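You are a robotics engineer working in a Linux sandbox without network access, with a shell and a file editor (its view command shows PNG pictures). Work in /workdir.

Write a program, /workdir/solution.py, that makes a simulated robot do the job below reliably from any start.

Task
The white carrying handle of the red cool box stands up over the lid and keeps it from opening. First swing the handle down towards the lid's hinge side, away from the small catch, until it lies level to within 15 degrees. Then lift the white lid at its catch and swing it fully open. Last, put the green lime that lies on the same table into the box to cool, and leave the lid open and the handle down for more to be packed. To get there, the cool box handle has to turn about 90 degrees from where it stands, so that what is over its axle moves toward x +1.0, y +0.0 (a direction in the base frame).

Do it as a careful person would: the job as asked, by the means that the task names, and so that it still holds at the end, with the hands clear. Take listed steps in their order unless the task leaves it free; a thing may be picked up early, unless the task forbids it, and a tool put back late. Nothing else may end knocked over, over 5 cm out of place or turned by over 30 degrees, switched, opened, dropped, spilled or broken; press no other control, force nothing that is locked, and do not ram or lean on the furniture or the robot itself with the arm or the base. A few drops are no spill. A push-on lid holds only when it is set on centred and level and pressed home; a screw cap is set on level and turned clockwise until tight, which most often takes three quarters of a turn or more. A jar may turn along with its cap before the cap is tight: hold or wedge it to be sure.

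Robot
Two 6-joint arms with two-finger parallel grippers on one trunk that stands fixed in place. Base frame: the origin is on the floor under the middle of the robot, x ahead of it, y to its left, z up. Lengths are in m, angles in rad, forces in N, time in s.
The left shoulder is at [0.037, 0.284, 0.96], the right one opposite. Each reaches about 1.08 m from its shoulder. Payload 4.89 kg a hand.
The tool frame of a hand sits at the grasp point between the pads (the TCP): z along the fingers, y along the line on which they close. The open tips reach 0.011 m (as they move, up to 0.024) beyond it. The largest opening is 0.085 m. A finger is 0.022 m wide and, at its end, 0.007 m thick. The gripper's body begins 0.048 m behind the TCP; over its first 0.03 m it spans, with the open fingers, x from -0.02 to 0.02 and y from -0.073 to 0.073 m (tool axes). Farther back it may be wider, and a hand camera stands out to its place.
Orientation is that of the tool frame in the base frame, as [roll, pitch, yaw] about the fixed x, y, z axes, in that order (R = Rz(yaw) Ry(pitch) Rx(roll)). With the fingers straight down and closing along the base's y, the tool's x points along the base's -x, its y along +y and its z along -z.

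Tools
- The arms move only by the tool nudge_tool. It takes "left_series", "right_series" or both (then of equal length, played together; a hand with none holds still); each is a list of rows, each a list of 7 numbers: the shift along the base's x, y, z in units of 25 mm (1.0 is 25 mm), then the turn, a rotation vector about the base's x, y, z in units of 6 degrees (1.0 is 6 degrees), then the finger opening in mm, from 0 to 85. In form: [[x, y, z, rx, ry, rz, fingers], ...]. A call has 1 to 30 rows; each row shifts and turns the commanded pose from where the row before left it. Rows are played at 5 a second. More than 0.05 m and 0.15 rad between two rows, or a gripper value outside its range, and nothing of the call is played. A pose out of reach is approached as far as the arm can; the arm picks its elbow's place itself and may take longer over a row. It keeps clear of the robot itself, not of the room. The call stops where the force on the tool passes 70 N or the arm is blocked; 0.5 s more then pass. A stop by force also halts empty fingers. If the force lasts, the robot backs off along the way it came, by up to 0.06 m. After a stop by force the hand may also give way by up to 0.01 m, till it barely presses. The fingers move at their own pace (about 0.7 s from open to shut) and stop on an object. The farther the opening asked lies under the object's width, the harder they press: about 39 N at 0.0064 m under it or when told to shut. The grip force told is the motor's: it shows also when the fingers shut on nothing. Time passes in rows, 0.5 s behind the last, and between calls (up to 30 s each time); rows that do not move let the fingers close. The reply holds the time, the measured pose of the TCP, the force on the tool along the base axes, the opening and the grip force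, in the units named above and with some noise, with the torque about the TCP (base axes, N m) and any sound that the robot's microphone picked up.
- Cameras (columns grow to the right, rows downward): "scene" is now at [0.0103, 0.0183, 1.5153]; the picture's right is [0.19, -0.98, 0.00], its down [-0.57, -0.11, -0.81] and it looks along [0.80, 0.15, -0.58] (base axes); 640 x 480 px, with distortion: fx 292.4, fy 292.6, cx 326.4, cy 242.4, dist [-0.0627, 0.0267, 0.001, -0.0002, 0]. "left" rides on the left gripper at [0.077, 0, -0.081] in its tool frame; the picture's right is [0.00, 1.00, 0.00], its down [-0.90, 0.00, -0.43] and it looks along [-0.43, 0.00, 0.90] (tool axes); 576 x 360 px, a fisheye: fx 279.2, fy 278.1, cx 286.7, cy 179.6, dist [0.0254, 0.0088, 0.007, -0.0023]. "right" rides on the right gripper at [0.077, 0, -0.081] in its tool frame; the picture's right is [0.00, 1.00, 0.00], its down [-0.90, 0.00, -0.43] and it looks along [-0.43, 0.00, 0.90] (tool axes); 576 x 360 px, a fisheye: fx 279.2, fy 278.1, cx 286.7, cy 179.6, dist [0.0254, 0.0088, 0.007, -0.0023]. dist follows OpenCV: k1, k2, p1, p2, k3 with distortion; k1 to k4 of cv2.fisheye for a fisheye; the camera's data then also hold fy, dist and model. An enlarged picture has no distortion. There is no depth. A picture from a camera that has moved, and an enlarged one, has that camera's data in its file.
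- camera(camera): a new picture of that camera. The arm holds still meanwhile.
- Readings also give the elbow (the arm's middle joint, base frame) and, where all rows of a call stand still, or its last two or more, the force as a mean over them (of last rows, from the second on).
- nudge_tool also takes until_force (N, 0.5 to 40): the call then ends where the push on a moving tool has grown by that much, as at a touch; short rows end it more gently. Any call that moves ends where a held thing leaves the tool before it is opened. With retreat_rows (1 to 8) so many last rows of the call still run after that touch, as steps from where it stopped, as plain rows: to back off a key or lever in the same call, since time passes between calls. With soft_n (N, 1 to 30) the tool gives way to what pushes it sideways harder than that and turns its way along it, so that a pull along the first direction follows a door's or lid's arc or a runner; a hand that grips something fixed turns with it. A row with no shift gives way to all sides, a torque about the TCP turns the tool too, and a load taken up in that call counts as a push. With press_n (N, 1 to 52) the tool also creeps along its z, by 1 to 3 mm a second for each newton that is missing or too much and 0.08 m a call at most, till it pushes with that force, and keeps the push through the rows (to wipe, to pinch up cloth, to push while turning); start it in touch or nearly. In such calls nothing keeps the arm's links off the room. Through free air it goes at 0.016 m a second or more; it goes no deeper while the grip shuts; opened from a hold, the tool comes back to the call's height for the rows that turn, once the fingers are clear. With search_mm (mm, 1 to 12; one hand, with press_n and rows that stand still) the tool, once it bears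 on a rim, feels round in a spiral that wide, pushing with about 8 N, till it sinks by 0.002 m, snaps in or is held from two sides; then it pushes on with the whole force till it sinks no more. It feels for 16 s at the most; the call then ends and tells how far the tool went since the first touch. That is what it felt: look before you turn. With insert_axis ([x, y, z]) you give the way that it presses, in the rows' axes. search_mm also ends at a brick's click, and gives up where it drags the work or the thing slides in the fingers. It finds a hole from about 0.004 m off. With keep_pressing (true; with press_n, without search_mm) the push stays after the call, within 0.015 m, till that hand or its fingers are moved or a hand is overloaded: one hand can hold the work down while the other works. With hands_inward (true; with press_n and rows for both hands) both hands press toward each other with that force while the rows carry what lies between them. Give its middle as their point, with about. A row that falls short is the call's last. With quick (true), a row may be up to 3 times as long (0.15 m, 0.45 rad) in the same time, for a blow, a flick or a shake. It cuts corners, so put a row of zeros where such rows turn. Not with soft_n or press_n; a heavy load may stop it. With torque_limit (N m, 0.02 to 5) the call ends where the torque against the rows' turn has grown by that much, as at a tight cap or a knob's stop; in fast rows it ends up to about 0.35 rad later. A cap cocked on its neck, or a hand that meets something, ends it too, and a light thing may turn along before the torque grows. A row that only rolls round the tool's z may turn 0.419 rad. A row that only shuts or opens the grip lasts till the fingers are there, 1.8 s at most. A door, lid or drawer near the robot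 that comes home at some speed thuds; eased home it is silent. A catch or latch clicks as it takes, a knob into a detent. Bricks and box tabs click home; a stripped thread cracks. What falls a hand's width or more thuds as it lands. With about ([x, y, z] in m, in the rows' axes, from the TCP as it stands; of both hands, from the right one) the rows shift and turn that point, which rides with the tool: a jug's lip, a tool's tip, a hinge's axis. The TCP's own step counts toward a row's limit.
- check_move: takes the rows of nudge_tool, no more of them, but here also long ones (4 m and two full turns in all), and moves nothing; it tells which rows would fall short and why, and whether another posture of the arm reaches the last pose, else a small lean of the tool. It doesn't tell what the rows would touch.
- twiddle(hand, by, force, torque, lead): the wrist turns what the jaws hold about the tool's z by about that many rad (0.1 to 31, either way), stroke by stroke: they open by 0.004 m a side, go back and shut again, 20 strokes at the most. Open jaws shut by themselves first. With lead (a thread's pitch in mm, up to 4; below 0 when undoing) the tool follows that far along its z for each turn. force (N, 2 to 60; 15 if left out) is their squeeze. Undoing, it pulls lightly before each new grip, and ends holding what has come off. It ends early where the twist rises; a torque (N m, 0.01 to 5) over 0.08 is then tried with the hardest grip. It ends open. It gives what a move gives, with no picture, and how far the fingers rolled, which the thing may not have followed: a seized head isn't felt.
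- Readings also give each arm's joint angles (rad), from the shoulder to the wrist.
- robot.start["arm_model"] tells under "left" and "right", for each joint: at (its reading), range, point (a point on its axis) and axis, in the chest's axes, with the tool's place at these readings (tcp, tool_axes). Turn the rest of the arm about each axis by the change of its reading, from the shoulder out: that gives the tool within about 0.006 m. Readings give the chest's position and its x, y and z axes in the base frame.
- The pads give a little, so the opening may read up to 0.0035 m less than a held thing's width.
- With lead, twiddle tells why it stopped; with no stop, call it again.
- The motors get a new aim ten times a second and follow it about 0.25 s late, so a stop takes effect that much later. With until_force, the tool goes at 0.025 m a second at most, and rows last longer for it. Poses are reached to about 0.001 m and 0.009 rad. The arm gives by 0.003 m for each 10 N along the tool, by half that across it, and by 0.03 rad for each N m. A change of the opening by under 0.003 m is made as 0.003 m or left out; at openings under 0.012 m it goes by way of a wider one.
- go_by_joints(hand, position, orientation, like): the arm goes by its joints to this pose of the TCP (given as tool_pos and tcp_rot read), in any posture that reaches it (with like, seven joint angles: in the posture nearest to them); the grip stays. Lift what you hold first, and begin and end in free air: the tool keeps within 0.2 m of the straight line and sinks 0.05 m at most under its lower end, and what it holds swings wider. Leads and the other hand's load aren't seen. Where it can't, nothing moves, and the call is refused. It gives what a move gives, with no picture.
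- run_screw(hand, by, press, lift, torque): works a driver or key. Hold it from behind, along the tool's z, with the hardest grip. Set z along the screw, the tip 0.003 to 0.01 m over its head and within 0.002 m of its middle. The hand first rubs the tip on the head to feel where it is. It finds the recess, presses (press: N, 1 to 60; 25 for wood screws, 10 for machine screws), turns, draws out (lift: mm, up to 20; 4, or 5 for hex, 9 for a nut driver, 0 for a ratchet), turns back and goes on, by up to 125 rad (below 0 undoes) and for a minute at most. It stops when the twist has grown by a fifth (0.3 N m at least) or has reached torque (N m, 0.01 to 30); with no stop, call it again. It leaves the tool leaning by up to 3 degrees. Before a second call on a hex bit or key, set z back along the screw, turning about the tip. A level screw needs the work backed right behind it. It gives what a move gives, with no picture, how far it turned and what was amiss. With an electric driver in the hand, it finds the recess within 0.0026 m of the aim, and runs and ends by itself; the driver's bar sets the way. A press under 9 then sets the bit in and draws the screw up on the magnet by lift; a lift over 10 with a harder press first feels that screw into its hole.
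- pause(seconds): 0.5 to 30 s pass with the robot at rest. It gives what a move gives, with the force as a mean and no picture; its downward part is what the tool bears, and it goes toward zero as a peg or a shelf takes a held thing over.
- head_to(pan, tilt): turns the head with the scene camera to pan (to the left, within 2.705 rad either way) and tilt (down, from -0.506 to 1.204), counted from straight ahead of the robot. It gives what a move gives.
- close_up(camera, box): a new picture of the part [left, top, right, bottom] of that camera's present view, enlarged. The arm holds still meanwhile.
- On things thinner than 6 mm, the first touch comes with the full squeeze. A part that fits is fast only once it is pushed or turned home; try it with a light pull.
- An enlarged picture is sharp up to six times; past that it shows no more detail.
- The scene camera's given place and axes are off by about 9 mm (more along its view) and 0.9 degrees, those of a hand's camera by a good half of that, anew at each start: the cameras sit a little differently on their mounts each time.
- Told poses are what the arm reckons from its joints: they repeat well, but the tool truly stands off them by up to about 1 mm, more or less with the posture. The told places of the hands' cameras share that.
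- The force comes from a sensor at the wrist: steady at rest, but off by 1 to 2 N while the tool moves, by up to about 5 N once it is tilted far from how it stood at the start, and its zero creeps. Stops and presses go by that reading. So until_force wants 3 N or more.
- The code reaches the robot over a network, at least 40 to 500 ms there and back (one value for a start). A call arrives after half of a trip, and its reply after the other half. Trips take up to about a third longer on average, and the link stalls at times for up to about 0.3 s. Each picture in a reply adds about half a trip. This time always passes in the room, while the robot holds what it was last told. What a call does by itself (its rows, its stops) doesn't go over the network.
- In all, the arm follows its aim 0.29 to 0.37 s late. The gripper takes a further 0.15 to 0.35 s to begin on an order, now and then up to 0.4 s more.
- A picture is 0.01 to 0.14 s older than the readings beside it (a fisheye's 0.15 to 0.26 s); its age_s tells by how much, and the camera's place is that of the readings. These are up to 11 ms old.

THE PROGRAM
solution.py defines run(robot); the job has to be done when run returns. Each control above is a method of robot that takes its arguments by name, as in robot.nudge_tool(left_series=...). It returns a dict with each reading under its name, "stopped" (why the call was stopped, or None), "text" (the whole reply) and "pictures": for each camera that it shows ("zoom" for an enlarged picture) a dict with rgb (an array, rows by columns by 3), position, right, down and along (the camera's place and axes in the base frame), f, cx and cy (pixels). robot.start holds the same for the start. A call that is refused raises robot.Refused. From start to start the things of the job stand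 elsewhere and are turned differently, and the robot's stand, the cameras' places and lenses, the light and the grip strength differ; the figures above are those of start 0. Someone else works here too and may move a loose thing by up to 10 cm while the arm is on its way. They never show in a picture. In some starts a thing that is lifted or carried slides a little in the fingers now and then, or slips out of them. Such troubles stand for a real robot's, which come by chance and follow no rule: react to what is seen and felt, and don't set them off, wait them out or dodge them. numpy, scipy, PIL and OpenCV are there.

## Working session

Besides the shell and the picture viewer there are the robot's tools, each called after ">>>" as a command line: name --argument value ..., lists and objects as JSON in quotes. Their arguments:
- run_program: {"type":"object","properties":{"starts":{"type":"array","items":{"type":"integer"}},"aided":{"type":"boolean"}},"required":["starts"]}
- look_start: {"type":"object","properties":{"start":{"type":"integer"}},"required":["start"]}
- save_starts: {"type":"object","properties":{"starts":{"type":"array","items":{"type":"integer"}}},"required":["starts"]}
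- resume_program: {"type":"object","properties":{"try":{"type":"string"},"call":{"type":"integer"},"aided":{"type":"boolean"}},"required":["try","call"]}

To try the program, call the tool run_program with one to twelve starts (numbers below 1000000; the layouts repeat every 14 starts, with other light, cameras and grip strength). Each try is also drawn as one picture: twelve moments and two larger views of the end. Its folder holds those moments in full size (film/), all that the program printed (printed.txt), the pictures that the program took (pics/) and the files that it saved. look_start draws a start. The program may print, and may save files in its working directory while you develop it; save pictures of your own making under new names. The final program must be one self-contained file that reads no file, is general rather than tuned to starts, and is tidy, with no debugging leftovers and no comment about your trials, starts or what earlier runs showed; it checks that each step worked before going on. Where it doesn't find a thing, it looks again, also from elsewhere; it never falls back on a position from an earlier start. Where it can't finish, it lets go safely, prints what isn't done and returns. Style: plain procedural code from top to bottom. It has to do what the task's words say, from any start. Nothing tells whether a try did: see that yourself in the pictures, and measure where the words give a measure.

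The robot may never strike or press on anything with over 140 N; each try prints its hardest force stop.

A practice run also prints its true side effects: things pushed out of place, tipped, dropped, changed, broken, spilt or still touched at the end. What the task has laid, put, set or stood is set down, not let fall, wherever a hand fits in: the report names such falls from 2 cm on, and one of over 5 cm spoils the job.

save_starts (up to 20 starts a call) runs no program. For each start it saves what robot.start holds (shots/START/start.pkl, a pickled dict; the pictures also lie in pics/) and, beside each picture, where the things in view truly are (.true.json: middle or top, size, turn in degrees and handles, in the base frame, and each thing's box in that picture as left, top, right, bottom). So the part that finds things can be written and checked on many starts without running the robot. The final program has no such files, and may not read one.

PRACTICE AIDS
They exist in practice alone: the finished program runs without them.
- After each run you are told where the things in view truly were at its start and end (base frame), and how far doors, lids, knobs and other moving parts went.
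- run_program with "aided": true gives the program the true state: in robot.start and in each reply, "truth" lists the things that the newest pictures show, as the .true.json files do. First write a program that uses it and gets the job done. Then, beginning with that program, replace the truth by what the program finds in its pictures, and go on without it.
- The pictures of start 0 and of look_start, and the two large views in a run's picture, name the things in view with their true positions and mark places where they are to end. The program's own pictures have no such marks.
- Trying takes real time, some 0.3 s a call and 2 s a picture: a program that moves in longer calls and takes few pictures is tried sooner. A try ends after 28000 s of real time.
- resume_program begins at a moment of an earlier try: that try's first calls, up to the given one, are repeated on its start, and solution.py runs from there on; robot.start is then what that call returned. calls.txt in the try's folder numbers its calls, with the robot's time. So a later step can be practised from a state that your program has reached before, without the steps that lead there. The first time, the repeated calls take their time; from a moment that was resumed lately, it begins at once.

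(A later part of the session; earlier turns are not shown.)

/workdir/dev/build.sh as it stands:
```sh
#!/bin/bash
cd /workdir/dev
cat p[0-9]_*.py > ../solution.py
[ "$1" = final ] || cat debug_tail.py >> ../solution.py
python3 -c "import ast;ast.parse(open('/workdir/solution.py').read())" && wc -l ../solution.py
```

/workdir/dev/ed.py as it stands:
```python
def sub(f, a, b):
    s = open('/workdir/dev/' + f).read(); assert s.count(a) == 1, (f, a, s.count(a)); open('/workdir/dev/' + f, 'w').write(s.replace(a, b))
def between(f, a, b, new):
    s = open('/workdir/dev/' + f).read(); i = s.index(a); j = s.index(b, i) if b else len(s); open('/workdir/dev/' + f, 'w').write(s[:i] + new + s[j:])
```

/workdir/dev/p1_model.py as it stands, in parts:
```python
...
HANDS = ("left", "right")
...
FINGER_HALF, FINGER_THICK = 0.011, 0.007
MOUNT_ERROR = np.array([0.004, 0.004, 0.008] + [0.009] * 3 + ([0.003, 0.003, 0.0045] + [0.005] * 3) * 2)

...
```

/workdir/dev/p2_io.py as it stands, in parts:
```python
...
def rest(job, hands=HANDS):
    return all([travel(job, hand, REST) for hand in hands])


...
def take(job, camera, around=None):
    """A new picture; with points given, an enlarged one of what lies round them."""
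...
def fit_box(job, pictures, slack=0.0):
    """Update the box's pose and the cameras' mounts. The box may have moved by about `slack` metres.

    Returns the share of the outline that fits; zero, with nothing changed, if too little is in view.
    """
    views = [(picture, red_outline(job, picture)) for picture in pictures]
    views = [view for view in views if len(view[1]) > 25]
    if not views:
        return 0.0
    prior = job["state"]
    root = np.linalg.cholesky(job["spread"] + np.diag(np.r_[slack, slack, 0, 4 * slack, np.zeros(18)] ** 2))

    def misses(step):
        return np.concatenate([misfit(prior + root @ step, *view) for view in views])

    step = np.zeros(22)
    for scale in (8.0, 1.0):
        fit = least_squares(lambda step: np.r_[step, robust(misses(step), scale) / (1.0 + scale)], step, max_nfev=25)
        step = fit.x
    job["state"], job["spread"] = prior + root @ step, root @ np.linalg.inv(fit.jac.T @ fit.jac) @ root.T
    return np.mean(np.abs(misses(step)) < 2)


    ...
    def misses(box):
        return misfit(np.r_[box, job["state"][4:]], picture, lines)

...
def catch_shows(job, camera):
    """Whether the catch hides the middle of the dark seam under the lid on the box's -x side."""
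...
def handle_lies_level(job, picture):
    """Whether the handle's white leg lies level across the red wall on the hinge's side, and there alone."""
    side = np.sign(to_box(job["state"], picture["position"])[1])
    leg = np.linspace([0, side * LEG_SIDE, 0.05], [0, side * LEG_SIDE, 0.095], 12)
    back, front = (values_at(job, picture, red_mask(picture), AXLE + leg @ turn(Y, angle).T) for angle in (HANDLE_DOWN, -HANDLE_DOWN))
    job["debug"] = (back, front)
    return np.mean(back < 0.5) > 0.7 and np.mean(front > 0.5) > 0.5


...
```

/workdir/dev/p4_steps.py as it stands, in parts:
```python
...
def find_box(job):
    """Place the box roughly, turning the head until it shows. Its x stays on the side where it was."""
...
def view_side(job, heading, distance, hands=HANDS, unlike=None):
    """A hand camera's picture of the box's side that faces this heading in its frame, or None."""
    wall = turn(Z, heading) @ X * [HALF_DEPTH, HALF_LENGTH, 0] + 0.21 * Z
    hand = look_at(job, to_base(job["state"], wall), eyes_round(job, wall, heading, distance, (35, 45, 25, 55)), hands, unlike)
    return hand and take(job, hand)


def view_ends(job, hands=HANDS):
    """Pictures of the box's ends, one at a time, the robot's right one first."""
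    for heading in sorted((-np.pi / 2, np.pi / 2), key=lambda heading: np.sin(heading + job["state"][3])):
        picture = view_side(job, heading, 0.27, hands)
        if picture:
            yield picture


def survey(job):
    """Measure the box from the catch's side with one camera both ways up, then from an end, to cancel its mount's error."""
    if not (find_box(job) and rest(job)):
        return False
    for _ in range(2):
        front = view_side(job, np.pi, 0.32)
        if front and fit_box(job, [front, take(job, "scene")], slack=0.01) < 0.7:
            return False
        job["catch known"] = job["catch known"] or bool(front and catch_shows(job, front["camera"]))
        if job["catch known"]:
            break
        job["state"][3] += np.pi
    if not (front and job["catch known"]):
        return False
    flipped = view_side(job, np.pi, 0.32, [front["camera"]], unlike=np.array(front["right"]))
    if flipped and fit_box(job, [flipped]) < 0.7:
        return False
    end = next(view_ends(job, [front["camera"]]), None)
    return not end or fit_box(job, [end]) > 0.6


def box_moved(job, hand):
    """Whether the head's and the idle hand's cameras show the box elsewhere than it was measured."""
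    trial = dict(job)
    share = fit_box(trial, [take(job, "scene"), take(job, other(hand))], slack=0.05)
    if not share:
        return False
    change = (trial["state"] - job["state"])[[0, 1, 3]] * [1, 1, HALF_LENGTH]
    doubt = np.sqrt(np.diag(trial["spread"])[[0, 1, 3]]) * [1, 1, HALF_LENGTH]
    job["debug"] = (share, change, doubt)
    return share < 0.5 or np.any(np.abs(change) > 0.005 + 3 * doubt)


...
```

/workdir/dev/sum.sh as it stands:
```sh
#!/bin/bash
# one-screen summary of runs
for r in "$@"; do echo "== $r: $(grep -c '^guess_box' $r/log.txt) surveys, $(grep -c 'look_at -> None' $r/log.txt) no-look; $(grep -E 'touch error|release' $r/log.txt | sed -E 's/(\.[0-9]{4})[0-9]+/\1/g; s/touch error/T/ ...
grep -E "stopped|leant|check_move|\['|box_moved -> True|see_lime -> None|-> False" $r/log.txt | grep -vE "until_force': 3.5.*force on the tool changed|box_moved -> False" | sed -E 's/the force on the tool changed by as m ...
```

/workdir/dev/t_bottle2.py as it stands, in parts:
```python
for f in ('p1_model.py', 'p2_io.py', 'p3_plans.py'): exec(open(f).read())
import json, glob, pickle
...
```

View /tmp/m.png

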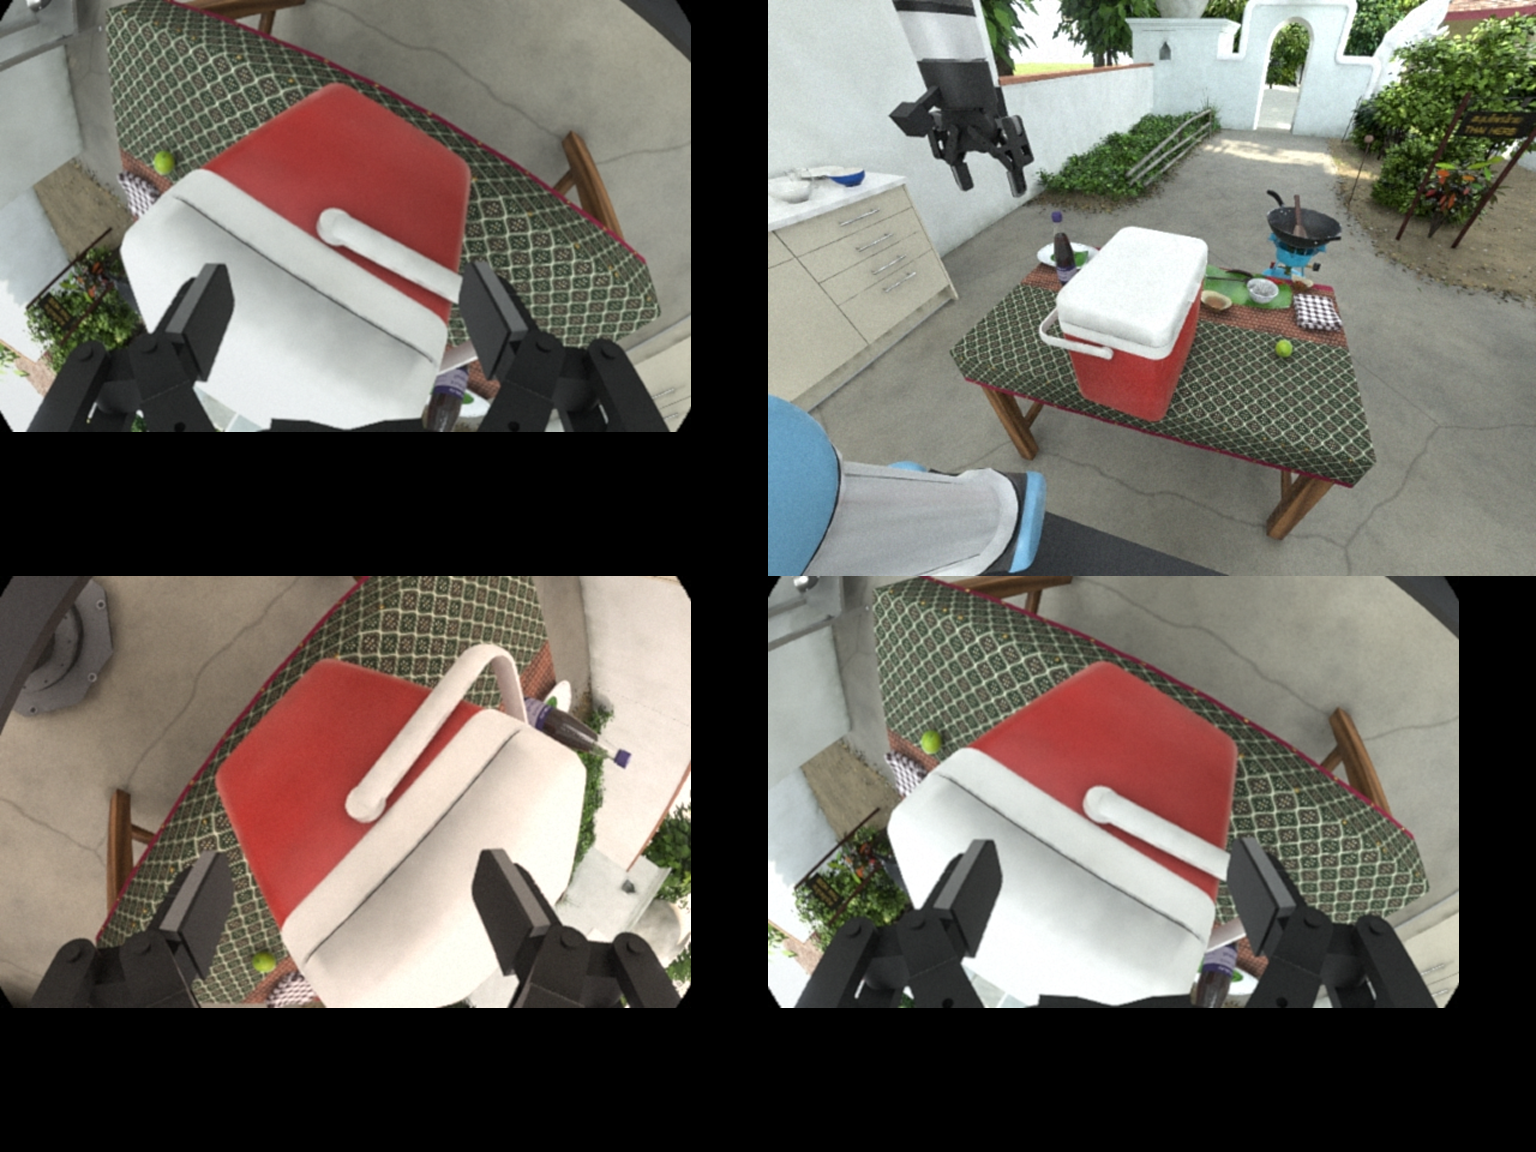

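```bash
cd /workdir/dev; for r in ../runs/01[578]_start*; do f=$r/log.txt; [ -f $f ] || f=$r/printed.txt; echo -n "${r#*start}:$(grep -c ^see_lime $f) "; done; echo; python3 - <<'EOF'
from ed import *
sub('p2_io.py', 'return np.mean(back < 0.5) > 0.7 and np.mean(front > 0.5) > 0.5', 'return np.sum(back < 0.5) > 3 + 3 * np.sum(back > 0.5) and np.sum(front > 0.5) > np.sum(front < 0.5)')
between('p4_steps.py', 'def view_ends', 'def box_moved', '''def view_ends(job, hands=HANDS):
    """Pictures of the box's ends, one at a time, the robot's right one first."""
    headings = sorted((-np.pi / 2, np.pi / 2), key=lambda heading: np.sin(heading + job["state"][3]))
    for heading, hand in itertools.product(headings, hands):
        picture = view_side(job, heading, 0.27, [hand])
        if picture:
            yield picture


def survey(job):
    """Measure the box from the side that has the catch and from an end.

    One hand's camera takes all the views, the first one both ways up, so that its mount's error cancels.
    """
    if not (find_box(job) and rest(job)):
        return False
    for _ in range(2):
        hands, unlike = HANDS, None
        for slack in (0.01, 0.0):
            front = view_side(job, np.pi, 0.32, hands, unlike)
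            if front:
                if fit_box(job, [front, take(job, "scene")], slack) < 0.65:
                    return False
                job["catch known"] = job["catch known"] or catch_shows(job, front["camera"])
                hands, unlike = [front["camera"]], np.array(front["right"])
        if job["catch known"]:
            end = next(view_ends(job, hands), None)
            return not end or fit_box(job, [end]) > 0.55
        job["state"][3] += np.pi
    return False


''')
EOF
grep -h "^fit_box" ../runs/018_start*/log.txt | awk '{print $3}' | sort -n | head -12 | tr '\n' ' '; echo;  grep -h "^fit_box" ../runs/018_start{14,25,26}/log.txt | cut -c1-110; grep -h "^rim_shows\|^catch_shows" ../runs/01[78]_start*/log.txt | cut -c1-50 | sort | uniq -c
```

```text
0:6 11:5 4:6 9:5 1:6 10:5 12:5 13:5 18:5 2:5 3:5 5:5 6:5 7:5 8:5 9:5 14:6 15:5 16:5 17:5 19:5 20:5 21:5 22:5 23:5 25:6 26:5 32:0 
0.6183206106870229 0.6928571428571428 0.6956521739130435 0.6985294117647058 0.7071428571428572 0.7112676056338029 0.7142857142857143 0.7196969696969697 0.7205882352941176 0.7251908396946565 0.7266187050359713 0.7285714285714285 
fit_box -> 0.9935344827586207 err(mm, box axes) [-3.5 -3.6 -0.4] yaw -0.26 deg, sd [3.2 2.9 4.3]   (0.3s)
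fit_box -> 1.0 err(mm, box axes) [-4.3 -1.4  2.1] yaw -0.06 deg, sd [2.7 2.4 3. ]   (0.1s)
fit_box -> 1.0 err(mm, box axes) [-1.8  1.   3.6] yaw -0.08 deg, sd [1.9 0.5 2.7]   (0.1s)
fit_box -> 0.8740740740740741 err(mm, box axes) [-0.   0.9  1. ] yaw -0.05 deg, sd [0.3 0.4 0.6]   (0.1s)
fit_box -> 0.9632107023411371 err(mm, box axes) [ 0.1 -0.2  0.9] yaw -0.27 deg, sd [0.8 1.3 0.6]   (0.1s)
fit_box -> 0.9373601789709173 err(mm, box axes) [-0.1 -0.5  0.9] yaw -0.07 deg, sd [0.5 1.1 0.6]   (0.2s)
fit_box -> 1.0 err(mm, box axes) [-0.1  0.9  0.9] yaw -0.05 deg, sd [0.4 0.6 0.5]   (0.1s)
fit_box -> 1.0 err(mm, box axes) [0.  1.2 0.9] yaw -0.07 deg, sd [0.4 0.5 0.5]   (0.1s)
fit_box -> 0.7205882352941176 err(mm, box axes) [0.1 1.  0.8] yaw -0.11 deg, sd [0.3 0.3 0.4]   (0.1s)
fit_box -> 0.9 err(mm, box axes) [0.5 0.1 0.8] yaw -0.31 deg, sd [0.8 1.1 0.4]   (0.2s)
fit_box -> 0.9423503325942351 err(mm, box axes) [ 0.3  0.1 -0.1] yaw -0.09 deg, sd [0.5 0.9 0.5]   (0.2s)
fit_box -> 1.0 err(mm, box axes) [0.4 0.7 0.1] yaw -0.12 deg, sd [0.4 0.6 0.4]   (0.1s)
fit_box -> 1.0 err(mm, box axes) [0.5 0.9 0.1] yaw -0.10 deg, sd [0.3 0.4 0.4]   (0.1s)
fit_box -> 0.7394366197183099 err(mm, box axes) [0.2 1.1 0.4] yaw -0.20 deg, sd [0.3 0.3 0.4]   (0.1s)
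fit_box -> 0.9531772575250836 err(mm, box axes) [0.1 0.4 0.4] yaw -0.09 deg, sd [0.4 0.9 0.3]   (0.1s)
fit_box -> 0.9863481228668942 err(mm, box axes) [  5.   -4.9 -10.4] yaw 0.37 deg, sd [3.9 3.8 5.9]   (0.2s)
fit_box -> 0.9886363636363636 err(mm, box axes) [ 3.2 -1.1 -2.6] yaw 0.43 deg, sd [3.3 2.7 3. ]   (0.1s)
fit_box -> 1.0 err(mm, box axes) [ 2.  -1.  -2.5] yaw 0.37 deg, sd [1.5 1.1 2.4]   (0.1s)
fit_box -> 0.8571428571428571 err(mm, box axes) [-0.3 -0.6  0.3] yaw 0.10 deg, sd [0.4 0.3 0.7]   (0.1s)
fit_box -> 0.9403973509933775 err(mm, box axes) [-0.3 -0.8  0.2] yaw 0.13 deg, sd [0.9 1.1 0.7]   (0.1s)
fit_box -> 0.898876404494382 err(mm, box axes) [-0.1 -1.4  0.1] yaw 0.09 deg, sd [0.7 1.  0.7]   (0.2s)
fit_box -> 0.9885057471264368 err(mm, box axes) [-0.4 -1.3  0.2] yaw 0.15 deg, sd [0.4 0.6 0.6]   (0.1s)
fit_box -> 1.0 err(mm, box axes) [-0.3 -0.9  0.4] yaw 0.07 deg, sd [0.4 0.4 0.6]   (0.1s)
fit_box -> 0.7142857142857143 err(mm, box axes) [-0.4 -0.9  0.4] yaw 0.02 deg, sd [0.3 0.3 0.5]   (0.1s)
fit_box -> 0.935 err(mm, box axes) [ 0.2 -1.8  0.4] yaw -0.01 deg, sd [0.7 1.  0.5]   (0.2s)
fit_box -> 0.903370786516854 err(mm, box axes) [ 0.5 -1.2 -0.3] yaw -0.02 deg, sd [0.5 0.8 0.5]   (0.2s)
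fit_box -> 0.9885057471264368 err(mm, box axes) [ 0.2 -1.1 -0.2] yaw 0.08 deg, sd [0.4 0.6 0.4]   (0.1s)
fit_box -> 0.9935064935064936 err(mm, box axes) [ 0.2 -0.9 -0. ] yaw 0.02 deg, sd [0.3 0.4 0.4]   (0.1s)
fit_box -> 0.7196969696969697 err(mm, box axes) [ 0.  -0.7  0.1] yaw -0.03 deg, sd [0.3 0.3 0.4]   (0.1s)
fit_box -> 0.9837662337662337 err(mm, box axes) [ 0.2 -1.4  0.1] yaw 0.02 deg, sd [0.5 0.8 0.4]   (0.2s)
fit_box -> 0.9954648526077098 err(mm, box axes) [-4.2 -4.6  0.6] yaw -0.20 deg, sd [3.3 3.1 3.7]   (0.3s)
fit_box -> 0.9963235294117647 err(mm, box axes) [-1.5 -1.4 -0.8] yaw -0.08 deg, sd [2.6 2.6 2.8]   (0.1s)
fit_box -> 0.9923076923076923 err(mm, box axes) [ 0.3  1.1 -0.9] yaw -0.03 deg, sd [1.5 0.8 2.4]   (0.1s)
fit_box -> 0.8650793650793651 err(mm, box axes) [ 0.1  1.2 -0.6] yaw 0.04 deg, sd [0.3 0.5 0.7]   (0.1s)
fit_box -> 0.9688581314878892 err(mm, box axes) [ 0.6  0.5 -0.5] yaw 0.08 deg, sd [1.  1.2 0.7]   (0.1s)
fit_box -> 0.9440559440559441 err(mm, box axes) [ 0.3  0.3 -0.5] yaw -0.17 deg, sd [0.6 1.1 0.7]   (0.2s)
fit_box -> 1.0 err(mm, box axes) [ 0.2  1.1 -0.5] yaw 0.09 deg, sd [0.5 0.6 0.7]   (0.1s)
fit_box -> 0.9925373134328358 err(mm, box axes) [ 0.2  1.3 -0.7] yaw 0.10 deg, sd [0.4 0.4 0.6]   (0.1s)
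fit_box -> 0.7457627118644068 err(mm, box axes) [ 0.1  1.3 -0.5] yaw 0.13 deg, sd [0.3 0.4 0.5]   (0.1s)
fit_box -> 0.9402173913043478 err(mm, box axes) [ 0.7  0.6 -0.5] yaw 0.02 deg, sd [1.  1.1 0.5]   (0.1s)
fit_box -> 0.9441860465116279 err(mm, box axes) [ 0.4  0.7 -0.6] yaw -0.06 deg, sd [0.5 0.9 0.5]   (0.2s)
fit_box -> 1.0 err(mm, box axes) [ 0.2  1.  -0.5] yaw 0.04 deg, sd [0.4 0.5 0.4]   (0.1s)
fit_box -> 0.9925925925925926 err(mm, box axes) [ 0.2  1.1 -0.6] yaw 0.05 deg, sd [0.3 0.4 0.4]   (0.1s)
fit_box -> 0.7251908396946565 err(mm, box axes) [ 0.1  1.2 -0.5] yaw 0.04 deg, sd [0.2 0.4 0.4]   (0.1s)
fit_box -> 0.9565217391304348 err(mm, box axes) [ 0.5  0.9 -0.5] yaw -0.15 deg, sd [0.5 0.9 0.4]   (0.1s)
      1 catch_shows -> True  ((100.931), (13.00148))  (0.0
      1 catch_shows -> True  ((104.04363), (9.849281))  (0
      1 catch_shows -> True  ((104.8353), (12.393723))  (0
      1 catch_shows -> True  ((106.91373), (9.788742))  (0
      1 catch_shows -> True  ((109.01318), (12.989914))  (
      1 catch_shows -> True  ((111.404945), (10.895676))  
      1 catch_shows -> True  ((113.455734), (12.400063))  
      1 catch_shows -> True  ((118.221344), (12.028168))  
      1 catch_shows -> True  ((124.478516), (16.001633))  
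      1 catch_shows -> True  ((125.22492), (11.6399765))  
      1 catch_shows -> True  ((129.32422), (11.4283905))  
      1 catch_shows -> True  ((71.61849), (31.960445))  (0
      1 catch_shows -> True  ((76.78972), (5.875984))  (0.
      1 catch_shows -> True  ((84.66992), (24.760746))  (0
      1 catch_shows -> True  ((87.363754), (7.013672))  (0
      1 catch_shows -> True  ((87.41568), (11.170242))  (0
      1 catch_shows -> True  ((88.25032), (9.491531))  (0.
      1 catch_shows -> True  ((88.6927), (10.815758))  (0.
      1 catch_shows -> True  ((93.28124), (10.350273))  (0
      1 catch_shows -> True  ((93.67887), (12.381508))  (0
      1 catch_shows -> True  ((95.43229), (6.54216))  (0.0
      1 catch_shows -> True  ((96.55599), (11.593277))  (0
      1 catch_shows -> True  ((96.77377), (13.48127))  (0.
      1 catch_shows -> True  ((96.78873), (11.241692))  (0
     20 rim_shows -> True  ((24), (8), 32) {'cool box hand
      2 rim_shows -> True  ((26), (6), 32) {'cool box hand
      1 rim_shows -> True  ((27), (5), 32) {'cool box hand
```

```bash
cd /workdir/dev; grep -h ^see_lime ../runs/018_start{14,25}/log.txt | cut -c1-130; python3 - <<'EOF'
from ed import *
sub('p2_io.py', '''    job["state"], job["spread"] = prior + root @ step, root @ np.linalg.inv(fit.jac.T @ fit.jac) @ root.T
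    return np.mean(np.abs(misses(step)) < 2)''', '''    share = np.mean(np.abs(misses(step)) < 2)
    if share > GOOD_FIT:
        job["state"], job["spread"] = prior + root @ step, root @ np.linalg.inv(fit.jac.T @ fit.jac) @ root.T
    return share''')
sub('p2_io.py', '''    Returns the share of the outline that fits; zero, with nothing changed, if too little is in view.''', '''    Returns the share of the outline that fits, zero if too little is in view. A poor fit changes nothing.''')
sub('p1_model.py', 'MOUNT_ERROR = ', 'GOOD_FIT = 0.5\nMOUNT_ERROR = ')
sub('p4_steps.py', 'slack) < 0.65:', 'slack) <= GOOD_FIT:')
sub('p4_steps.py', 'fit_box(job, [end]) > 0.55', 'fit_box(job, [end]) > GOOD_FIT')
sub('p4_steps.py', '''    if not share:
        return False
''', '')
sub('p4_steps.py', 'return share < 0.5 or', 'return 0 < share <= GOOD_FIT or')
EOF
./build.sh; grep -h "^fit_box" ../runs/018_start32/log.txt | awk '{print $3}' | cut -c1-4 | tr '\n' ' '
```

```text
see_lime -> (array([ 0.6472, -0.2982,  0.7739]), np.float64(-2.530333710686275)) err(mm) [-6.8 -1.2  0.9] heading 5 [((-2.23), ([ 
see_lime -> (array([ 0.6526, -0.2981,  0.7739]), np.float64(-2.8654226624686006)) err(mm) [-1.4 -1.1  0.9] heading -14 [((-2.58), 
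see_lime -> (array([ 0.653 , -0.2978,  0.7739]), np.float64(-2.76220838395123)) err(mm) [-1.  -0.8  0.9] heading -8 [((-2.61), ([ 
see_lime -> (array([ 0.653 , -0.2978,  0.7739]), np.float64(-2.6236812479420513)) err(mm) [-1.  -0.8  0.9] heading -0 [((-2.72), (
see_lime -> (array([ 0.6518, -0.2982,  0.7739]), np.float64(-2.408151942501431)) err(mm) [-2.2 -1.2  0.9] heading 12 [((-3.02), ([
see_lime -> (array([0.5476, 0.2037, 0.8009]), np.float64(-2.423194230984324)) err(mm) [0.6 0.7 0.9] heading -7 [((-2.63), ([0.548,
see_lime -> (array([ 0.6079, -0.1839,  0.7736]), np.float64(2.0578641820929695)) err(mm) [-0.1 -1.9  0.6] heading 17 [((-1.88), ([
see_lime -> (array([ 0.6105, -0.1837,  0.7736]), np.float64(-1.4452895966852946)) err(mm) [ 2.5 -1.7  0.6] heading -4 [((-2.84), (
see_lime -> (array([ 0.6103, -0.185 ,  0.7736]), np.float64(1.6995547509701563)) err(mm) [ 2.3 -3.   0.6] heading -4 [((-2.81), ([
see_lime -> (array([ 0.6105, -0.1851,  0.7736]), np.float64(1.7688526192715153)) err(mm) [ 2.5 -3.1  0.6] heading 0 [((-3.01), ([ 
see_lime -> (array([ 0.6109, -0.1857,  0.7736]), np.float64(1.8438892022715951)) err(mm) [ 2.9 -3.7  0.6] heading 5 [((-3.22), ([ 
see_lime -> (array([0.4753, 0.1386, 0.8006]), np.float64(2.3930821512067046)) err(mm) [3.3 0.6 1.6] heading -11 [((-2.99), ([0.475
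1068 ../solution.py
0.90 0.96 1.0 0.86 0.95 0.83 0.93 1.0 0.74 0.93 0.83 0.93 1.0 0.73 0.93 0.83 0.93 1.0 0.73 0.93 0.83 0.93 1.0 0.74 0.93 
```

>>> run_program --starts '[32,100,101,102,103,104,105,106,107,108,109,110]'

```text
start 32: the program ran to its end; ended at 269 s after 139 calls; force stops 0; side effects: none; picture: runs/019_start32/film.png
truly, at the start (base frame, m): cool box handle middle [0.603, 0.228, 1.124], turned to 0.0 degrees (shut -96.0, open 96.0); cool box lid middle [0.606, 0.227, 1.075], turned to -0.0 degrees (shut 0.0, open 105.0); lime middle [0.753, -0.18, 0.773], turned 166.0 degrees; cool box middle [0.606, 0.228, 0.894], turned -4.0 degrees
truly, at the end (base frame, m): cool box handle middle [0.614, 0.365, 0.974], turned to -96.0 degrees (shut -96.0, open 96.0); cool box lid middle [0.621, 0.428, 1.157], turned to 105.0 degrees (shut 0.0, open 105.0); cool box middle [0.606, 0.23, 0.894], turned -4.0 degrees
truly, parts that move: cool box handle turns from -96 (shut) to 96 (open) degrees: 0 at the start, -96 to 0 on the way, -96 at the end; cool box lid turns from 0 (shut) to 105 (open) degrees: -0 at the start, -0 to 105 on the way, 105 at the end
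Done.

start 100: the program ran to its end; ended at 264 s after 141 calls; force stops 0; side effects: none; picture: runs/019_start100/film.png
truly, at the start (base frame, m): cool box handle middle [0.664, 0.173, 1.124], turned to 0.0 degrees (shut -96.0, open 96.0); cool box lid middle [0.664, 0.171, 1.075], turned to -0.0 degrees (shut 0.0, open 105.0); lime middle [0.564, -0.3, 0.773], turned 84.0 degrees; cool box middle [0.665, 0.171, 0.894], turned -71.0 degrees
truly, at the end (base frame, m): cool box handle middle [0.792, 0.219, 0.974], turned to -96.0 degrees (shut -96.0, open 96.0); cool box lid middle [0.853, 0.237, 1.157], turned to 105.0 degrees (shut 0.0, open 105.0); lime middle [0.639, 0.138, 0.8], turned 69.0 degrees; cool box middle [0.665, 0.171, 0.894], turned -71.0 degrees
truly, parts that move: cool box handle turns from -96 (shut) to 96 (open) degrees: 0 at the start, -96 to 0 on the way, -96 at the end; cool box lid turns from 0 (shut) to 105 (open) degrees: -0 at the start, -0 to 105 on the way, 105 at the end
Done.

start 101: the program ran to its end; ended at 302 s after 144 calls; force stops 0; side effects: none; picture: runs/019_start101/film.png
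truly, at the start (base frame, m): cool box handle middle [0.532, 0.145, 1.124], turned to 0.0 degrees (shut -96.0, open 96.0); cool box lid middle [0.53, 0.143, 1.075], turned to -0.0 degrees (shut 0.0, open 105.0); lime middle [0.637, -0.129, 0.773], turned 64.0 degrees; cool box middle [0.531, 0.143, 0.894], turned -105.0 degrees
truly, at the end (base frame, m): cool box handle middle [0.663, 0.11, 0.974], turned to -96.0 degrees (shut -96.0, open 96.0); cool box lid middle [0.723, 0.092, 1.157], turned to 105.0 degrees (shut 0.0, open 105.0); lime middle [0.5, 0.15, 0.799], turned 155.0 degrees; cool box middle [0.531, 0.143, 0.894], turned -105.0 degrees
truly, parts that move: cool box handle turns from -96 (shut) to 96 (open) degrees: 0 at the start, -96 to 0 on the way, -96 at the end; cool box lid turns from 0 (shut) to 105 (open) degrees: -0 at the start, -0 to 105 on the way, 105 at the end
Done.

start 102: the program ran to its end; ended at 252 s after 139 calls; force stops 0; side effects: none; picture: runs/019_start102/film.png
truly, at the start (base frame, m): cool box handle middle [0.603, 0.228, 1.124], turned to 0.0 degrees (shut -96.0, open 96.0); cool box lid middle [0.606, 0.227, 1.075], turned to -0.0 degrees (shut 0.0, open 105.0); lime middle [0.753, -0.18, 0.773], turned 166.0 degrees; cool box middle [0.606, 0.228, 0.894], turned -4.0 degrees
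truly, at the end (base frame, m): cool box handle middle [0.614, 0.366, 0.974], turned to -96.0 degrees (shut -96.0, open 96.0); cool box lid middle [0.621, 0.428, 1.157], turned to 105.0 degrees (shut 0.0, open 105.0); lime middle [0.611, 0.192, 0.8], turned 120.0 degrees; cool box middle [0.606, 0.231, 0.894], turned -4.0 degrees
truly, parts that move: cool box handle turns from -96 (shut) to 96 (open) degrees: 0 at the start, -96 to 0 on the way, -96 at the end; cool box lid turns from 0 (shut) to 105 (open) degrees: -0 at the start, -0 to 105 on the way, 105 at the end
Done.

start 103: the program ran to its end; ended at 317 s after 143 calls; force stops 0; side effects: none; picture: runs/019_start103/film.png
truly, at the start (base frame, m): cool box handle middle [0.619, 0.235, 1.124], turned to 0.0 degrees (shut -96.0, open 96.0); cool box lid middle [0.618, 0.232, 1.075], turned to -0.0 degrees (shut 0.0, open 105.0); lime middle [0.566, -0.144, 0.773], turned 38.0 degrees; cool box middle [0.619, 0.232, 0.894], turned -89.0 degrees
truly, at the end (base frame, m): cool box handle middle [0.755, 0.236, 0.974], turned to -96.0 degrees (shut -96.0, open 96.0); cool box lid middle [0.817, 0.234, 1.157], turned to 105.0 degrees (shut 0.0, open 105.0); lime middle [0.597, 0.176, 0.799], turned 139.0 degrees; cool box middle [0.619, 0.232, 0.894], turned -89.0 degrees
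truly, parts that move: cool box handle turns from -96 (shut) to 96 (open) degrees: 0 at the start, -96 to 0 on the way, -96 at the end; cool box lid turns from 0 (shut) to 105 (open) degrees: -0 at the start, -0 to 105 on the way, 105 at the end
Done.

start 104: the program ran to its end; ended at 281 s after 140 calls; force stops 0; side effects: none; picture: runs/019_start104/film.png
truly, at the start (base frame, m): cool box handle middle [0.622, 0.195, 1.124], turned to 0.0 degrees (shut -96.0, open 96.0); cool box lid middle [0.622, 0.193, 1.075], turned to -0.0 degrees (shut 0.0, open 105.0); lime middle [0.569, -0.195, 0.773], turned 131.0 degrees; cool box middle [0.623, 0.193, 0.894], turned -75.0 degrees
truly, at the end (base frame, m): cool box handle middle [0.754, 0.232, 0.974], turned to -96.0 degrees (shut -96.0, open 96.0); cool box lid middle [0.815, 0.246, 1.157], turned to 105.0 degrees (shut 0.0, open 105.0); lime middle [0.606, 0.158, 0.799], turned -60.0 degrees; cool box middle [0.624, 0.193, 0.894], turned -75.0 degrees
truly, parts that move: cool box handle turns from -96 (shut) to 96 (open) degrees: 0 at the start, -96 to 0 on the way, -96 at the end; cool box lid turns from 0 (shut) to 105 (open) degrees: -0 at the start, -0 to 105 on the way, 105 at the end
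Done.

start 105: the program ran to its end; ended at 281 s after 144 calls; force stops 0; side effects: none; picture: runs/019_start105/film.png
truly, at the start (base frame, m): cool box handle middle [0.55, 0.011, 1.124], turned to 0.0 degrees (shut -96.0, open 96.0); cool box lid middle [0.549, 0.008, 1.075], turned to -0.0 degrees (shut 0.0, open 105.0); lime middle [0.548, -0.289, 0.773], turned -177.0 degrees; cool box middle [0.55, 0.008, 0.894], turned -91.0 degrees
truly, at the end (base frame, m): cool box handle middle [0.688, 0.009, 0.974], turned to -96.0 degrees (shut -96.0, open 96.0); cool box lid middle [0.75, 0.005, 1.157], turned to 105.0 degrees (shut 0.0, open 105.0); lime middle [0.521, 0.01, 0.799], turned -71.0 degrees; cool box middle [0.552, 0.008, 0.894], turned -91.0 degrees
truly, parts that move: cool box handle turns from -96 (shut) to 96 (open) degrees: 0 at the start, -96 to 0 on the way, -96 at the end; cool box lid turns from 0 (shut) to 105 (open) degrees: -0 at the start, -0 to 105 on the way, 105 at the end
Done.

start 106: the program ran to its end; ended at 315 s after 142 calls; force stops 0; side effects: none; picture: runs/019_start106/film.png
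truly, at the start (base frame, m): cool box handle middle [0.64, 0.237, 1.124], turned to 0.0 degrees (shut -96.0, open 96.0); cool box lid middle [0.64, 0.234, 1.075], turned to -0.0 degrees (shut 0.0, open 105.0); lime middle [0.555, -0.325, 0.773], turned 59.0 degrees; cool box middle [0.641, 0.234, 0.894], turned -71.0 degrees
truly, at the end (base frame, m): cool box handle middle [0.77, 0.282, 0.974], turned to -96.0 degrees (shut -96.0, open 96.0); cool box lid middle [0.83, 0.3, 1.157], turned to 105.0 degrees (shut 0.0, open 105.0); lime middle [0.64, 0.203, 0.8], turned 105.0 degrees; cool box middle [0.643, 0.234, 0.894], turned -71.0 degrees
truly, parts that move: cool box handle turns from -96 (shut) to 96 (open) degrees: 0 at the start, -96 to 0 on the way, -96 at the end; cool box lid turns from 0 (shut) to 105 (open) degrees: -0 at the start, -0 to 105 on the way, 105 at the end
Done.

start 107: the program ran to its end; ended at 319 s after 141 calls; force stops 0; side effects: none; picture: runs/019_start107/film.png
truly, at the start (base frame, m): cool box handle middle [0.586, 0.218, 1.124], turned to 0.0 degrees (shut -96.0, open 96.0); cool box lid middle [0.585, 0.215, 1.075], turned to -0.0 degrees (shut 0.0, open 105.0); lime middle [0.476, -0.198, 0.773], turned 68.0 degrees; cool box middle [0.586, 0.215, 0.894], turned -92.0 degrees
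truly, at the end (base frame, m): cool box handle middle [0.722, 0.213, 0.974], turned to -96.0 degrees (shut -96.0, open 96.0); cool box lid middle [0.784, 0.209, 1.157], turned to 105.0 degrees (shut 0.0, open 105.0); lime middle [0.562, 0.156, 0.799], turned 96.0 degrees; cool box middle [0.586, 0.215, 0.894], turned -92.0 degrees
truly, parts that move: cool box handle turns from -96 (shut) to 96 (open) degrees: 0 at the start, -96 to 0 on the way, -96 at the end; cool box lid turns from 0 (shut) to 105 (open) degrees: -0 at the start, -0 to 105 on the way, 105 at the end
Done.

start 108: the program ran to its end; ended at 262 s after 143 calls; force stops 0; side effects: none; picture: runs/019_start108/film.png
truly, at the start (base frame, m): cool box handle middle [0.577, 0.27, 1.124], turned to 0.0 degrees (shut -96.0, open 96.0); cool box lid middle [0.577, 0.268, 1.075], turned to -0.0 degrees (shut 0.0, open 105.0); lime middle [0.478, -0.17, 0.773], turned 136.0 degrees; cool box middle [0.578, 0.268, 0.894], turned -74.0 degrees
truly, at the end (base frame, m): cool box handle middle [0.708, 0.309, 0.974], turned to -96.0 degrees (shut -96.0, open 96.0); cool box lid middle [0.768, 0.324, 1.157], turned to 105.0 degrees (shut 0.0, open 105.0); lime middle [0.568, 0.216, 0.799], turned 131.0 degrees; cool box middle [0.578, 0.268, 0.894], turned -74.0 degrees
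truly, parts that move: cool box handle turns from -96 (shut) to 96 (open) degrees: 0 at the start, -96 to 0 on the way, -96 at the end; cool box lid turns from 0 (shut) to 105 (open) degrees: -0 at the start, -0 to 105 on the way, 105 at the end
Done.

start 109: the program ran to its end; ended at 298 s after 146 calls; force stops 0; side effects: none; picture: runs/019_start109/film.png
truly, at the start (base frame, m): cool box handle middle [0.504, 0.159, 1.124], turned to 0.0 degrees (shut -96.0, open 96.0); cool box lid middle [0.502, 0.157, 1.075], turned to -0.0 degrees (shut 0.0, open 105.0); lime middle [0.608, -0.182, 0.773], turned -79.0 degrees; cool box middle [0.503, 0.157, 0.894], turned -113.0 degrees
truly, at the end (base frame, m): cool box handle middle [0.629, 0.107, 0.974], turned to -96.0 degrees (shut -96.0, open 96.0); cool box lid middle [0.686, 0.08, 1.157], turned to 105.0 degrees (shut 0.0, open 105.0); lime middle [0.467, 0.14, 0.799], turned -55.0 degrees; cool box middle [0.503, 0.157, 0.894], turned -113.0 degrees
truly, parts that move: cool box handle turns from -96 (shut) to 96 (open) degrees: 0 at the start, -96 to 0 on the way, -96 at the end; cool box lid turns from 0 (shut) to 105 (open) degrees: -0 at the start, -0 to 105 on the way, 105 at the end
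Done.

start 110: the program ran to its end; ended at 266 s after 139 calls; force stops 0; side effects: none; picture: runs/019_start110/film.png
truly, at the start (base frame, m): cool box handle middle [0.597, 0.293, 1.124], turned to 0.0 degrees (shut -96.0, open 96.0); cool box lid middle [0.597, 0.291, 1.075], turned to -0.0 degrees (shut 0.0, open 105.0); lime middle [0.73, -0.165, 0.773], turned -60.0 degrees; cool box middle [0.598, 0.291, 0.894], turned -65.0 degrees
truly, at the end (base frame, m): cool box handle middle [0.72, 0.351, 0.974], turned to -96.0 degrees (shut -96.0, open 96.0); cool box lid middle [0.778, 0.375, 1.157], turned to 105.0 degrees (shut 0.0, open 105.0); lime middle [0.571, 0.187, 0.799], turned -66.0 degrees; cool box middle [0.598, 0.291, 0.894], turned -65.0 degrees
truly, parts that move: cool box handle turns from -96 (shut) to 96 (open) degrees: 0 at the start, -96 to 0 on the way, -96 at the end; cool box lid turns from 0 (shut) to 105 (open) degrees: -0 at the start, -0 to 105 on the way, 105 at the end
Done.
```

```bash
cd /workdir; dev/sum.sh runs/019_start*; for r in runs/019_start*; do echo -n "${r#*start}:$(grep -c ^see_lime $r/log.txt) "; done
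```

```text
== runs/019_start100: 3 surveys, 0 no-look; T 0.0007 -0.0004 R 0.0054 [-0.0303 -0.0291  0.0585] 
   t 59.6 left rows 25 {'until_force': 8} pos [0.8379, 0.3234, 0.9683] F [0.0, 0.1, -0.2] w 0.0852 g 0.1 stopped in row 20 (left hand): FORCE  
== runs/019_start101: 3 surveys, 0 no-look; T 0.0025 -0.0009 R 0.0021 [-0.036  -0.0005  0.0628] 
== runs/019_start102: 3 surveys, 5 no-look; T 0.0025 -0.0002 R -6.8263e-05 [-0.0405 -0.0089  0.075 ] 
== runs/019_start103: 3 surveys, 0 no-look; T 0.0013 -0.0009 R 0.0042 [-0.022  -0.0582  0.0574] 
== runs/019_start104: 3 surveys, 0 no-look; T 0.0009 0.0002 R 0.0082 [-0.0247 -0.0403  0.0614] 
== runs/019_start105: 3 surveys, 4 no-look; T 0.0021 -0.0017 R 0.0071 [-0.0259  0.0011  0.06  ] 
== runs/019_start106: 3 surveys, 0 no-look; T 0.0003 -0.0010 R 0.0108 [-0.0157 -0.0371  0.064 ] 
== runs/019_start107: 3 surveys, 0 no-look; T 0.0004 -0.0006 R 0.0062 [-0.0257 -0.0596  0.0593] 
== runs/019_start108: 3 surveys, 0 no-look; T 0.0013 0.0003 R 0.0051 [-0.0202 -0.0451  0.0582] 
== runs/019_start109: 3 surveys, 0 no-look; T 0.0048 -0.0012 R -0.0002 [-0.0229 -0.0172  0.0679] 
   t 24.6 left rows 30  pos [0.2154, 0.2022, 1.2038] F [1.8, 0.0, 1.2] w 0.0851 g 0.1 stopped in row 16 (left hand): the arm was blocked (arm near the robot's body); the comman ['stops so far: 1']
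   t 31.7 left rows 30  pos [0.2616, -0.0325, 1.1571] F [0.1, 0.5, 0.6] w 0.0851 g 0.0  ['stops so far: 1']
   t 34.7 left rows 11  pos [0.3686, -0.1139, 1.0809] F [0.7, -0.3, 1.1] w 0.0851 g 0.0  ['stops so far: 1']
   t 42.5 left rows 26  pos [0.3903, 0.3828, 1.3358] F [0.4, 0.1, 0.4] w 0.0851 g 0.1  ['stops so far: 1']
   t 48.8 left rows 24  pos [0.5126, 0.1779, 1.2512] F [-0.1, 0.5, -0.1] w 0.0851 g 0.2  ['stops so far: 1']
   t 62.2 left rows 30 {'until_force': 8} pos [0.6436, 0.1114, 1.132] F [0.8, 0.5, 0.2] w 0.0851 g 0.0  ['stops so far: 1']
   t 73.5 left rows 23 {'until_force': 8} pos [0.7213, 0.0789, 1.0057] F [-0.6, 1.1, -0.3] w 0.0851 g 0.0  ['stops so far: 1']
   t 79.3 left rows 24  pos [0.3907, 0.3817, 1.3359] F [0.6, 0.1, 0.3] w 0.0851 g 0.0  ['stops so far: 1']
   t 85.4 left rows 24  pos [0.3935, -0.0967, 1.101] F [0.6, -0.3, 0.4] w 0.0851 g 0.1  ['stops so far: 1']
   t 92.7 left rows 24  pos [0.3902, 0.3815, 1.3358] F [0.3, -0.4, -0.2] w 0.0851 g 0.0  ['stops so far: 1']
   t 97.9 left rows 8  pos [0.2983, 0.2633, 1.1525] F [0.4, 0.4, 0.3] w 0.0851 g 0.1  ['stops so far: 1']
   t 105.8 left rows 24  pos [0.248, 0.2711, 1.1146] F [1.5, -0.6, 2.2] w 0.0851 g 0.0  ['stops so far: 1']
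   t 114.8 left rows 30  pos [0.245, 0.0925, 1.1786] F [0.6, 0.3, 0.7] w 0.0851 g 0.0  ['stops so far: 1']
   t 119.3 left rows 18  pos [0.3915, -0.0707, 1.1131] F [0.3, 0.0, 1.0] w 0.0851 g 0.0  ['stops so far: 1']
   t 126.7 left rows 24  pos [0.3902, 0.3816, 1.3353] F [-0.2, -0.2, 0.5] w 0.0851 g 0.1  ['stops so far: 1']
   t 134.5 right rows 30  pos [0.3074, 0.1975, 1.1154] F [-3.6, -0.8, 3.6] w 0.0851 g 0.1  ['stops so far: 1']
   t 135.7 right rows 2  pos [0.3064, 0.1899, 1.0527] F [-4.1, -0.2, 2.9] w 0.0851 g 0.0  ['stops so far: 1']
   t 138.3 right rows 1  pos [0.3065, 0.19, 1.0528] F [-3.9, -0.8, 2.9] w 0.0339 g 0.1  ['stops so far: 1']
   t 142.2 right rows 5 {'until_force': 5} pos [0.3459, 0.2142, 1.0457] F [-4.3, -0.8, 2.9] w 0.0339 g 0.1  ['stops so far: 1']
   t 146.0 right rows 1  pos [0.3588, 0.2081, 1.0458] F [-3.6, -0.7, 2.9] w 0.0339 g 0.0  ['stops so far: 1']
   t 163.0 right rows 30 {'until_force': 14} pos [0.5309, 0.136, 1.2971] F [-3.3, -1.0, 1.8] w 0.0305 g 0.2  ['stops so far: 1']
   t 170.6 right rows 15 {'until_force': 14} pos [0.6859, 0.0723, 1.2982] F [-2.3, -1.4, 2.1] w 0.0367 g 0.1  ['stops so far: 1']
   t 172.1 right rows 3  pos [0.6638, 0.0472, 1.3285] F [-1.7, -1.0, 1.9] w 0.0367 g 0.1  ['stops so far: 1']
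   t 177.9 right rows 24  pos [0.39, -0.3816, 1.3351] F [0.7, 0.3, -0.7] w 0.0367 g 0.1  ['stops so far: 1']
   t 179.5 right rows 1  pos [0.3902, -0.3815, 1.3351] F [0.5, 0.0, -0.7] w 0.0848 g 0.1  ['stops so far: 1']
   t 186.5 left rows 8  pos [0.299, 0.2642, 1.1501] F [0.2, 0.5, 0.4] w 0.0851 g 0.1  ['stops so far: 1']
   t 194.2 left rows 24  pos [0.2486, 0.2709, 1.1136] F [1.8, -0.1, 2.1] w 0.0851 g 0.0  ['stops so far: 1']
   t 203.3 left rows 30  pos [0.3575, 0.1293, 1.2003] F [1.2, 0.1, 0.3] w 0.0851 g 0.1  ['stops so far: 1']
   t 207.7 left rows 18  pos [0.3916, -0.0704, 1.1116] F [0.5, 0.0, 0.1] w 0.0851 g 0.1  ['stops so far: 1']
   t 214.8 left rows 23  pos [0.3903, 0.3812, 1.3356] F [0.5, -0.4, -0.2] w 0.0851 g 0.0  ['stops so far: 1']
   t 222.8 right rows 24  pos [0.6032, -0.1792, 0.9219] F [0.4, 0.2, -0.1] w 0.0848 g 0.1  ['stops so far: 1']
   t 228.3 right rows 5 {'until_force': 8} pos [0.6075, -0.1862, 0.8409] F [0.4, 0.1, 0.1] w 0.0848 g 0.0  ['stops so far: 1']
   t 233.0 right rows 3 {'until_force': 8} pos [0.6087, -0.1868, 0.7818] F [0.7, -0.3, -0.3] w 0.0848 g 0.0  ['stops so far: 1']
   t 236.1 right rows 1  pos [0.6088, -0.1868, 0.7819] F [0.4, -0.4, 0.1] w 0.056 g 0.0  ['stops so far: 1']
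   t 238.9 right rows 1  pos [0.6087, -0.1868, 0.7819] F [0.4, 0.4, 0.0] w 0.0529 g 0.1  ['stops so far: 1']
   t 241.8 right rows 1  pos [0.6087, -0.1868, 0.7819] F [0.2, 0.4, 0.0] w 0.0501 g 0.0  ['stops so far: 1']
   t 244.6 right rows 1  pos [0.6088, -0.1868, 0.782] F [0.3, -0.1, 0.1] w 0.0473 g 0.8  ['stops so far: 1']
   t 247.0 right rows 1  pos [0.6088, -0.1868, 0.7822] F [0.6, 0.3, 0.3] w 0.0459 g 5.2  ['stops so far: 1']
   t 250.2 right rows 6  pos [0.6085, -0.1866, 0.8418] F [0.7, 0.1, -1.3] w 0.0456 g 4.1  ['stops so far: 1']
   t 251.7 right rows 1  pos [0.6086, -0.1866, 0.8415] F [0.3, 0.1, -1.2] w 0.0448 g 10.4  ['stops so far: 1']
   t 260.0 right rows 30  pos [0.4729, -0.0414, 1.2587] F [0.9, 0.3, -2.0] w 0.0445 g 9.8  ['stops so far: 1']
   t 263.2 right rows 12  pos [0.4788, 0.1463, 1.1269] F [0.7, 0.7, -2.0] w 0.0445 g 10.2  ['stops so far: 1']
   t 275.8 right rows 27 {'until_force': 8} pos [0.478, 0.1488, 0.858] F [0.8, 0.9, -1.3] w 0.0445 g 10.0  ['stops so far: 1']
   t 279.5 right rows 14 {'until_force': 3.5} pos [0.4733, 0.1512, 0.818] F [0.5, 0.5, -1.5] w 0.0445 g 10.3  ['stops so far: 1']
   t 281.0 right rows 1  pos [0.4731, 0.1509, 0.8178] F [1.2, 0.7, -0.7] w 0.0596 g 0.0  ['stops so far: 1']
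   t 289.0 right rows 30  pos [0.4802, 0.1468, 1.1261] F [0.5, 0.8, -1.4] w 0.0596 g 0.1  ['stops so far: 1']
   t 294.8 right rows 22  pos [0.3889, -0.3814, 1.3355] F [0.4, 0.0, -0.4] w 0.0596 g 0.0  ['stops so far: 1']
   t 296.4 right rows 1  pos [0.3889, -0.3813, 1.3355] F [0.7, 0.1, -0.5] w 0.0851 g 0.1  ['stops so far: 1']
== runs/019_start110: 3 surveys, 0 no-look; T 0.0010 -0.0001 R 0.0003 [-0.0442 -0.0789  0.074 ] 
== runs/019_start32: 3 surveys, 5 no-look; T 0.0013 -0.0002 R -0.0004 [-0.0392 -0.0036  0.0749] 
100:5 101:5 102:5 103:5 104:5 105:5 106:5 107:5 108:6 109:5 110:5 32:5 
```

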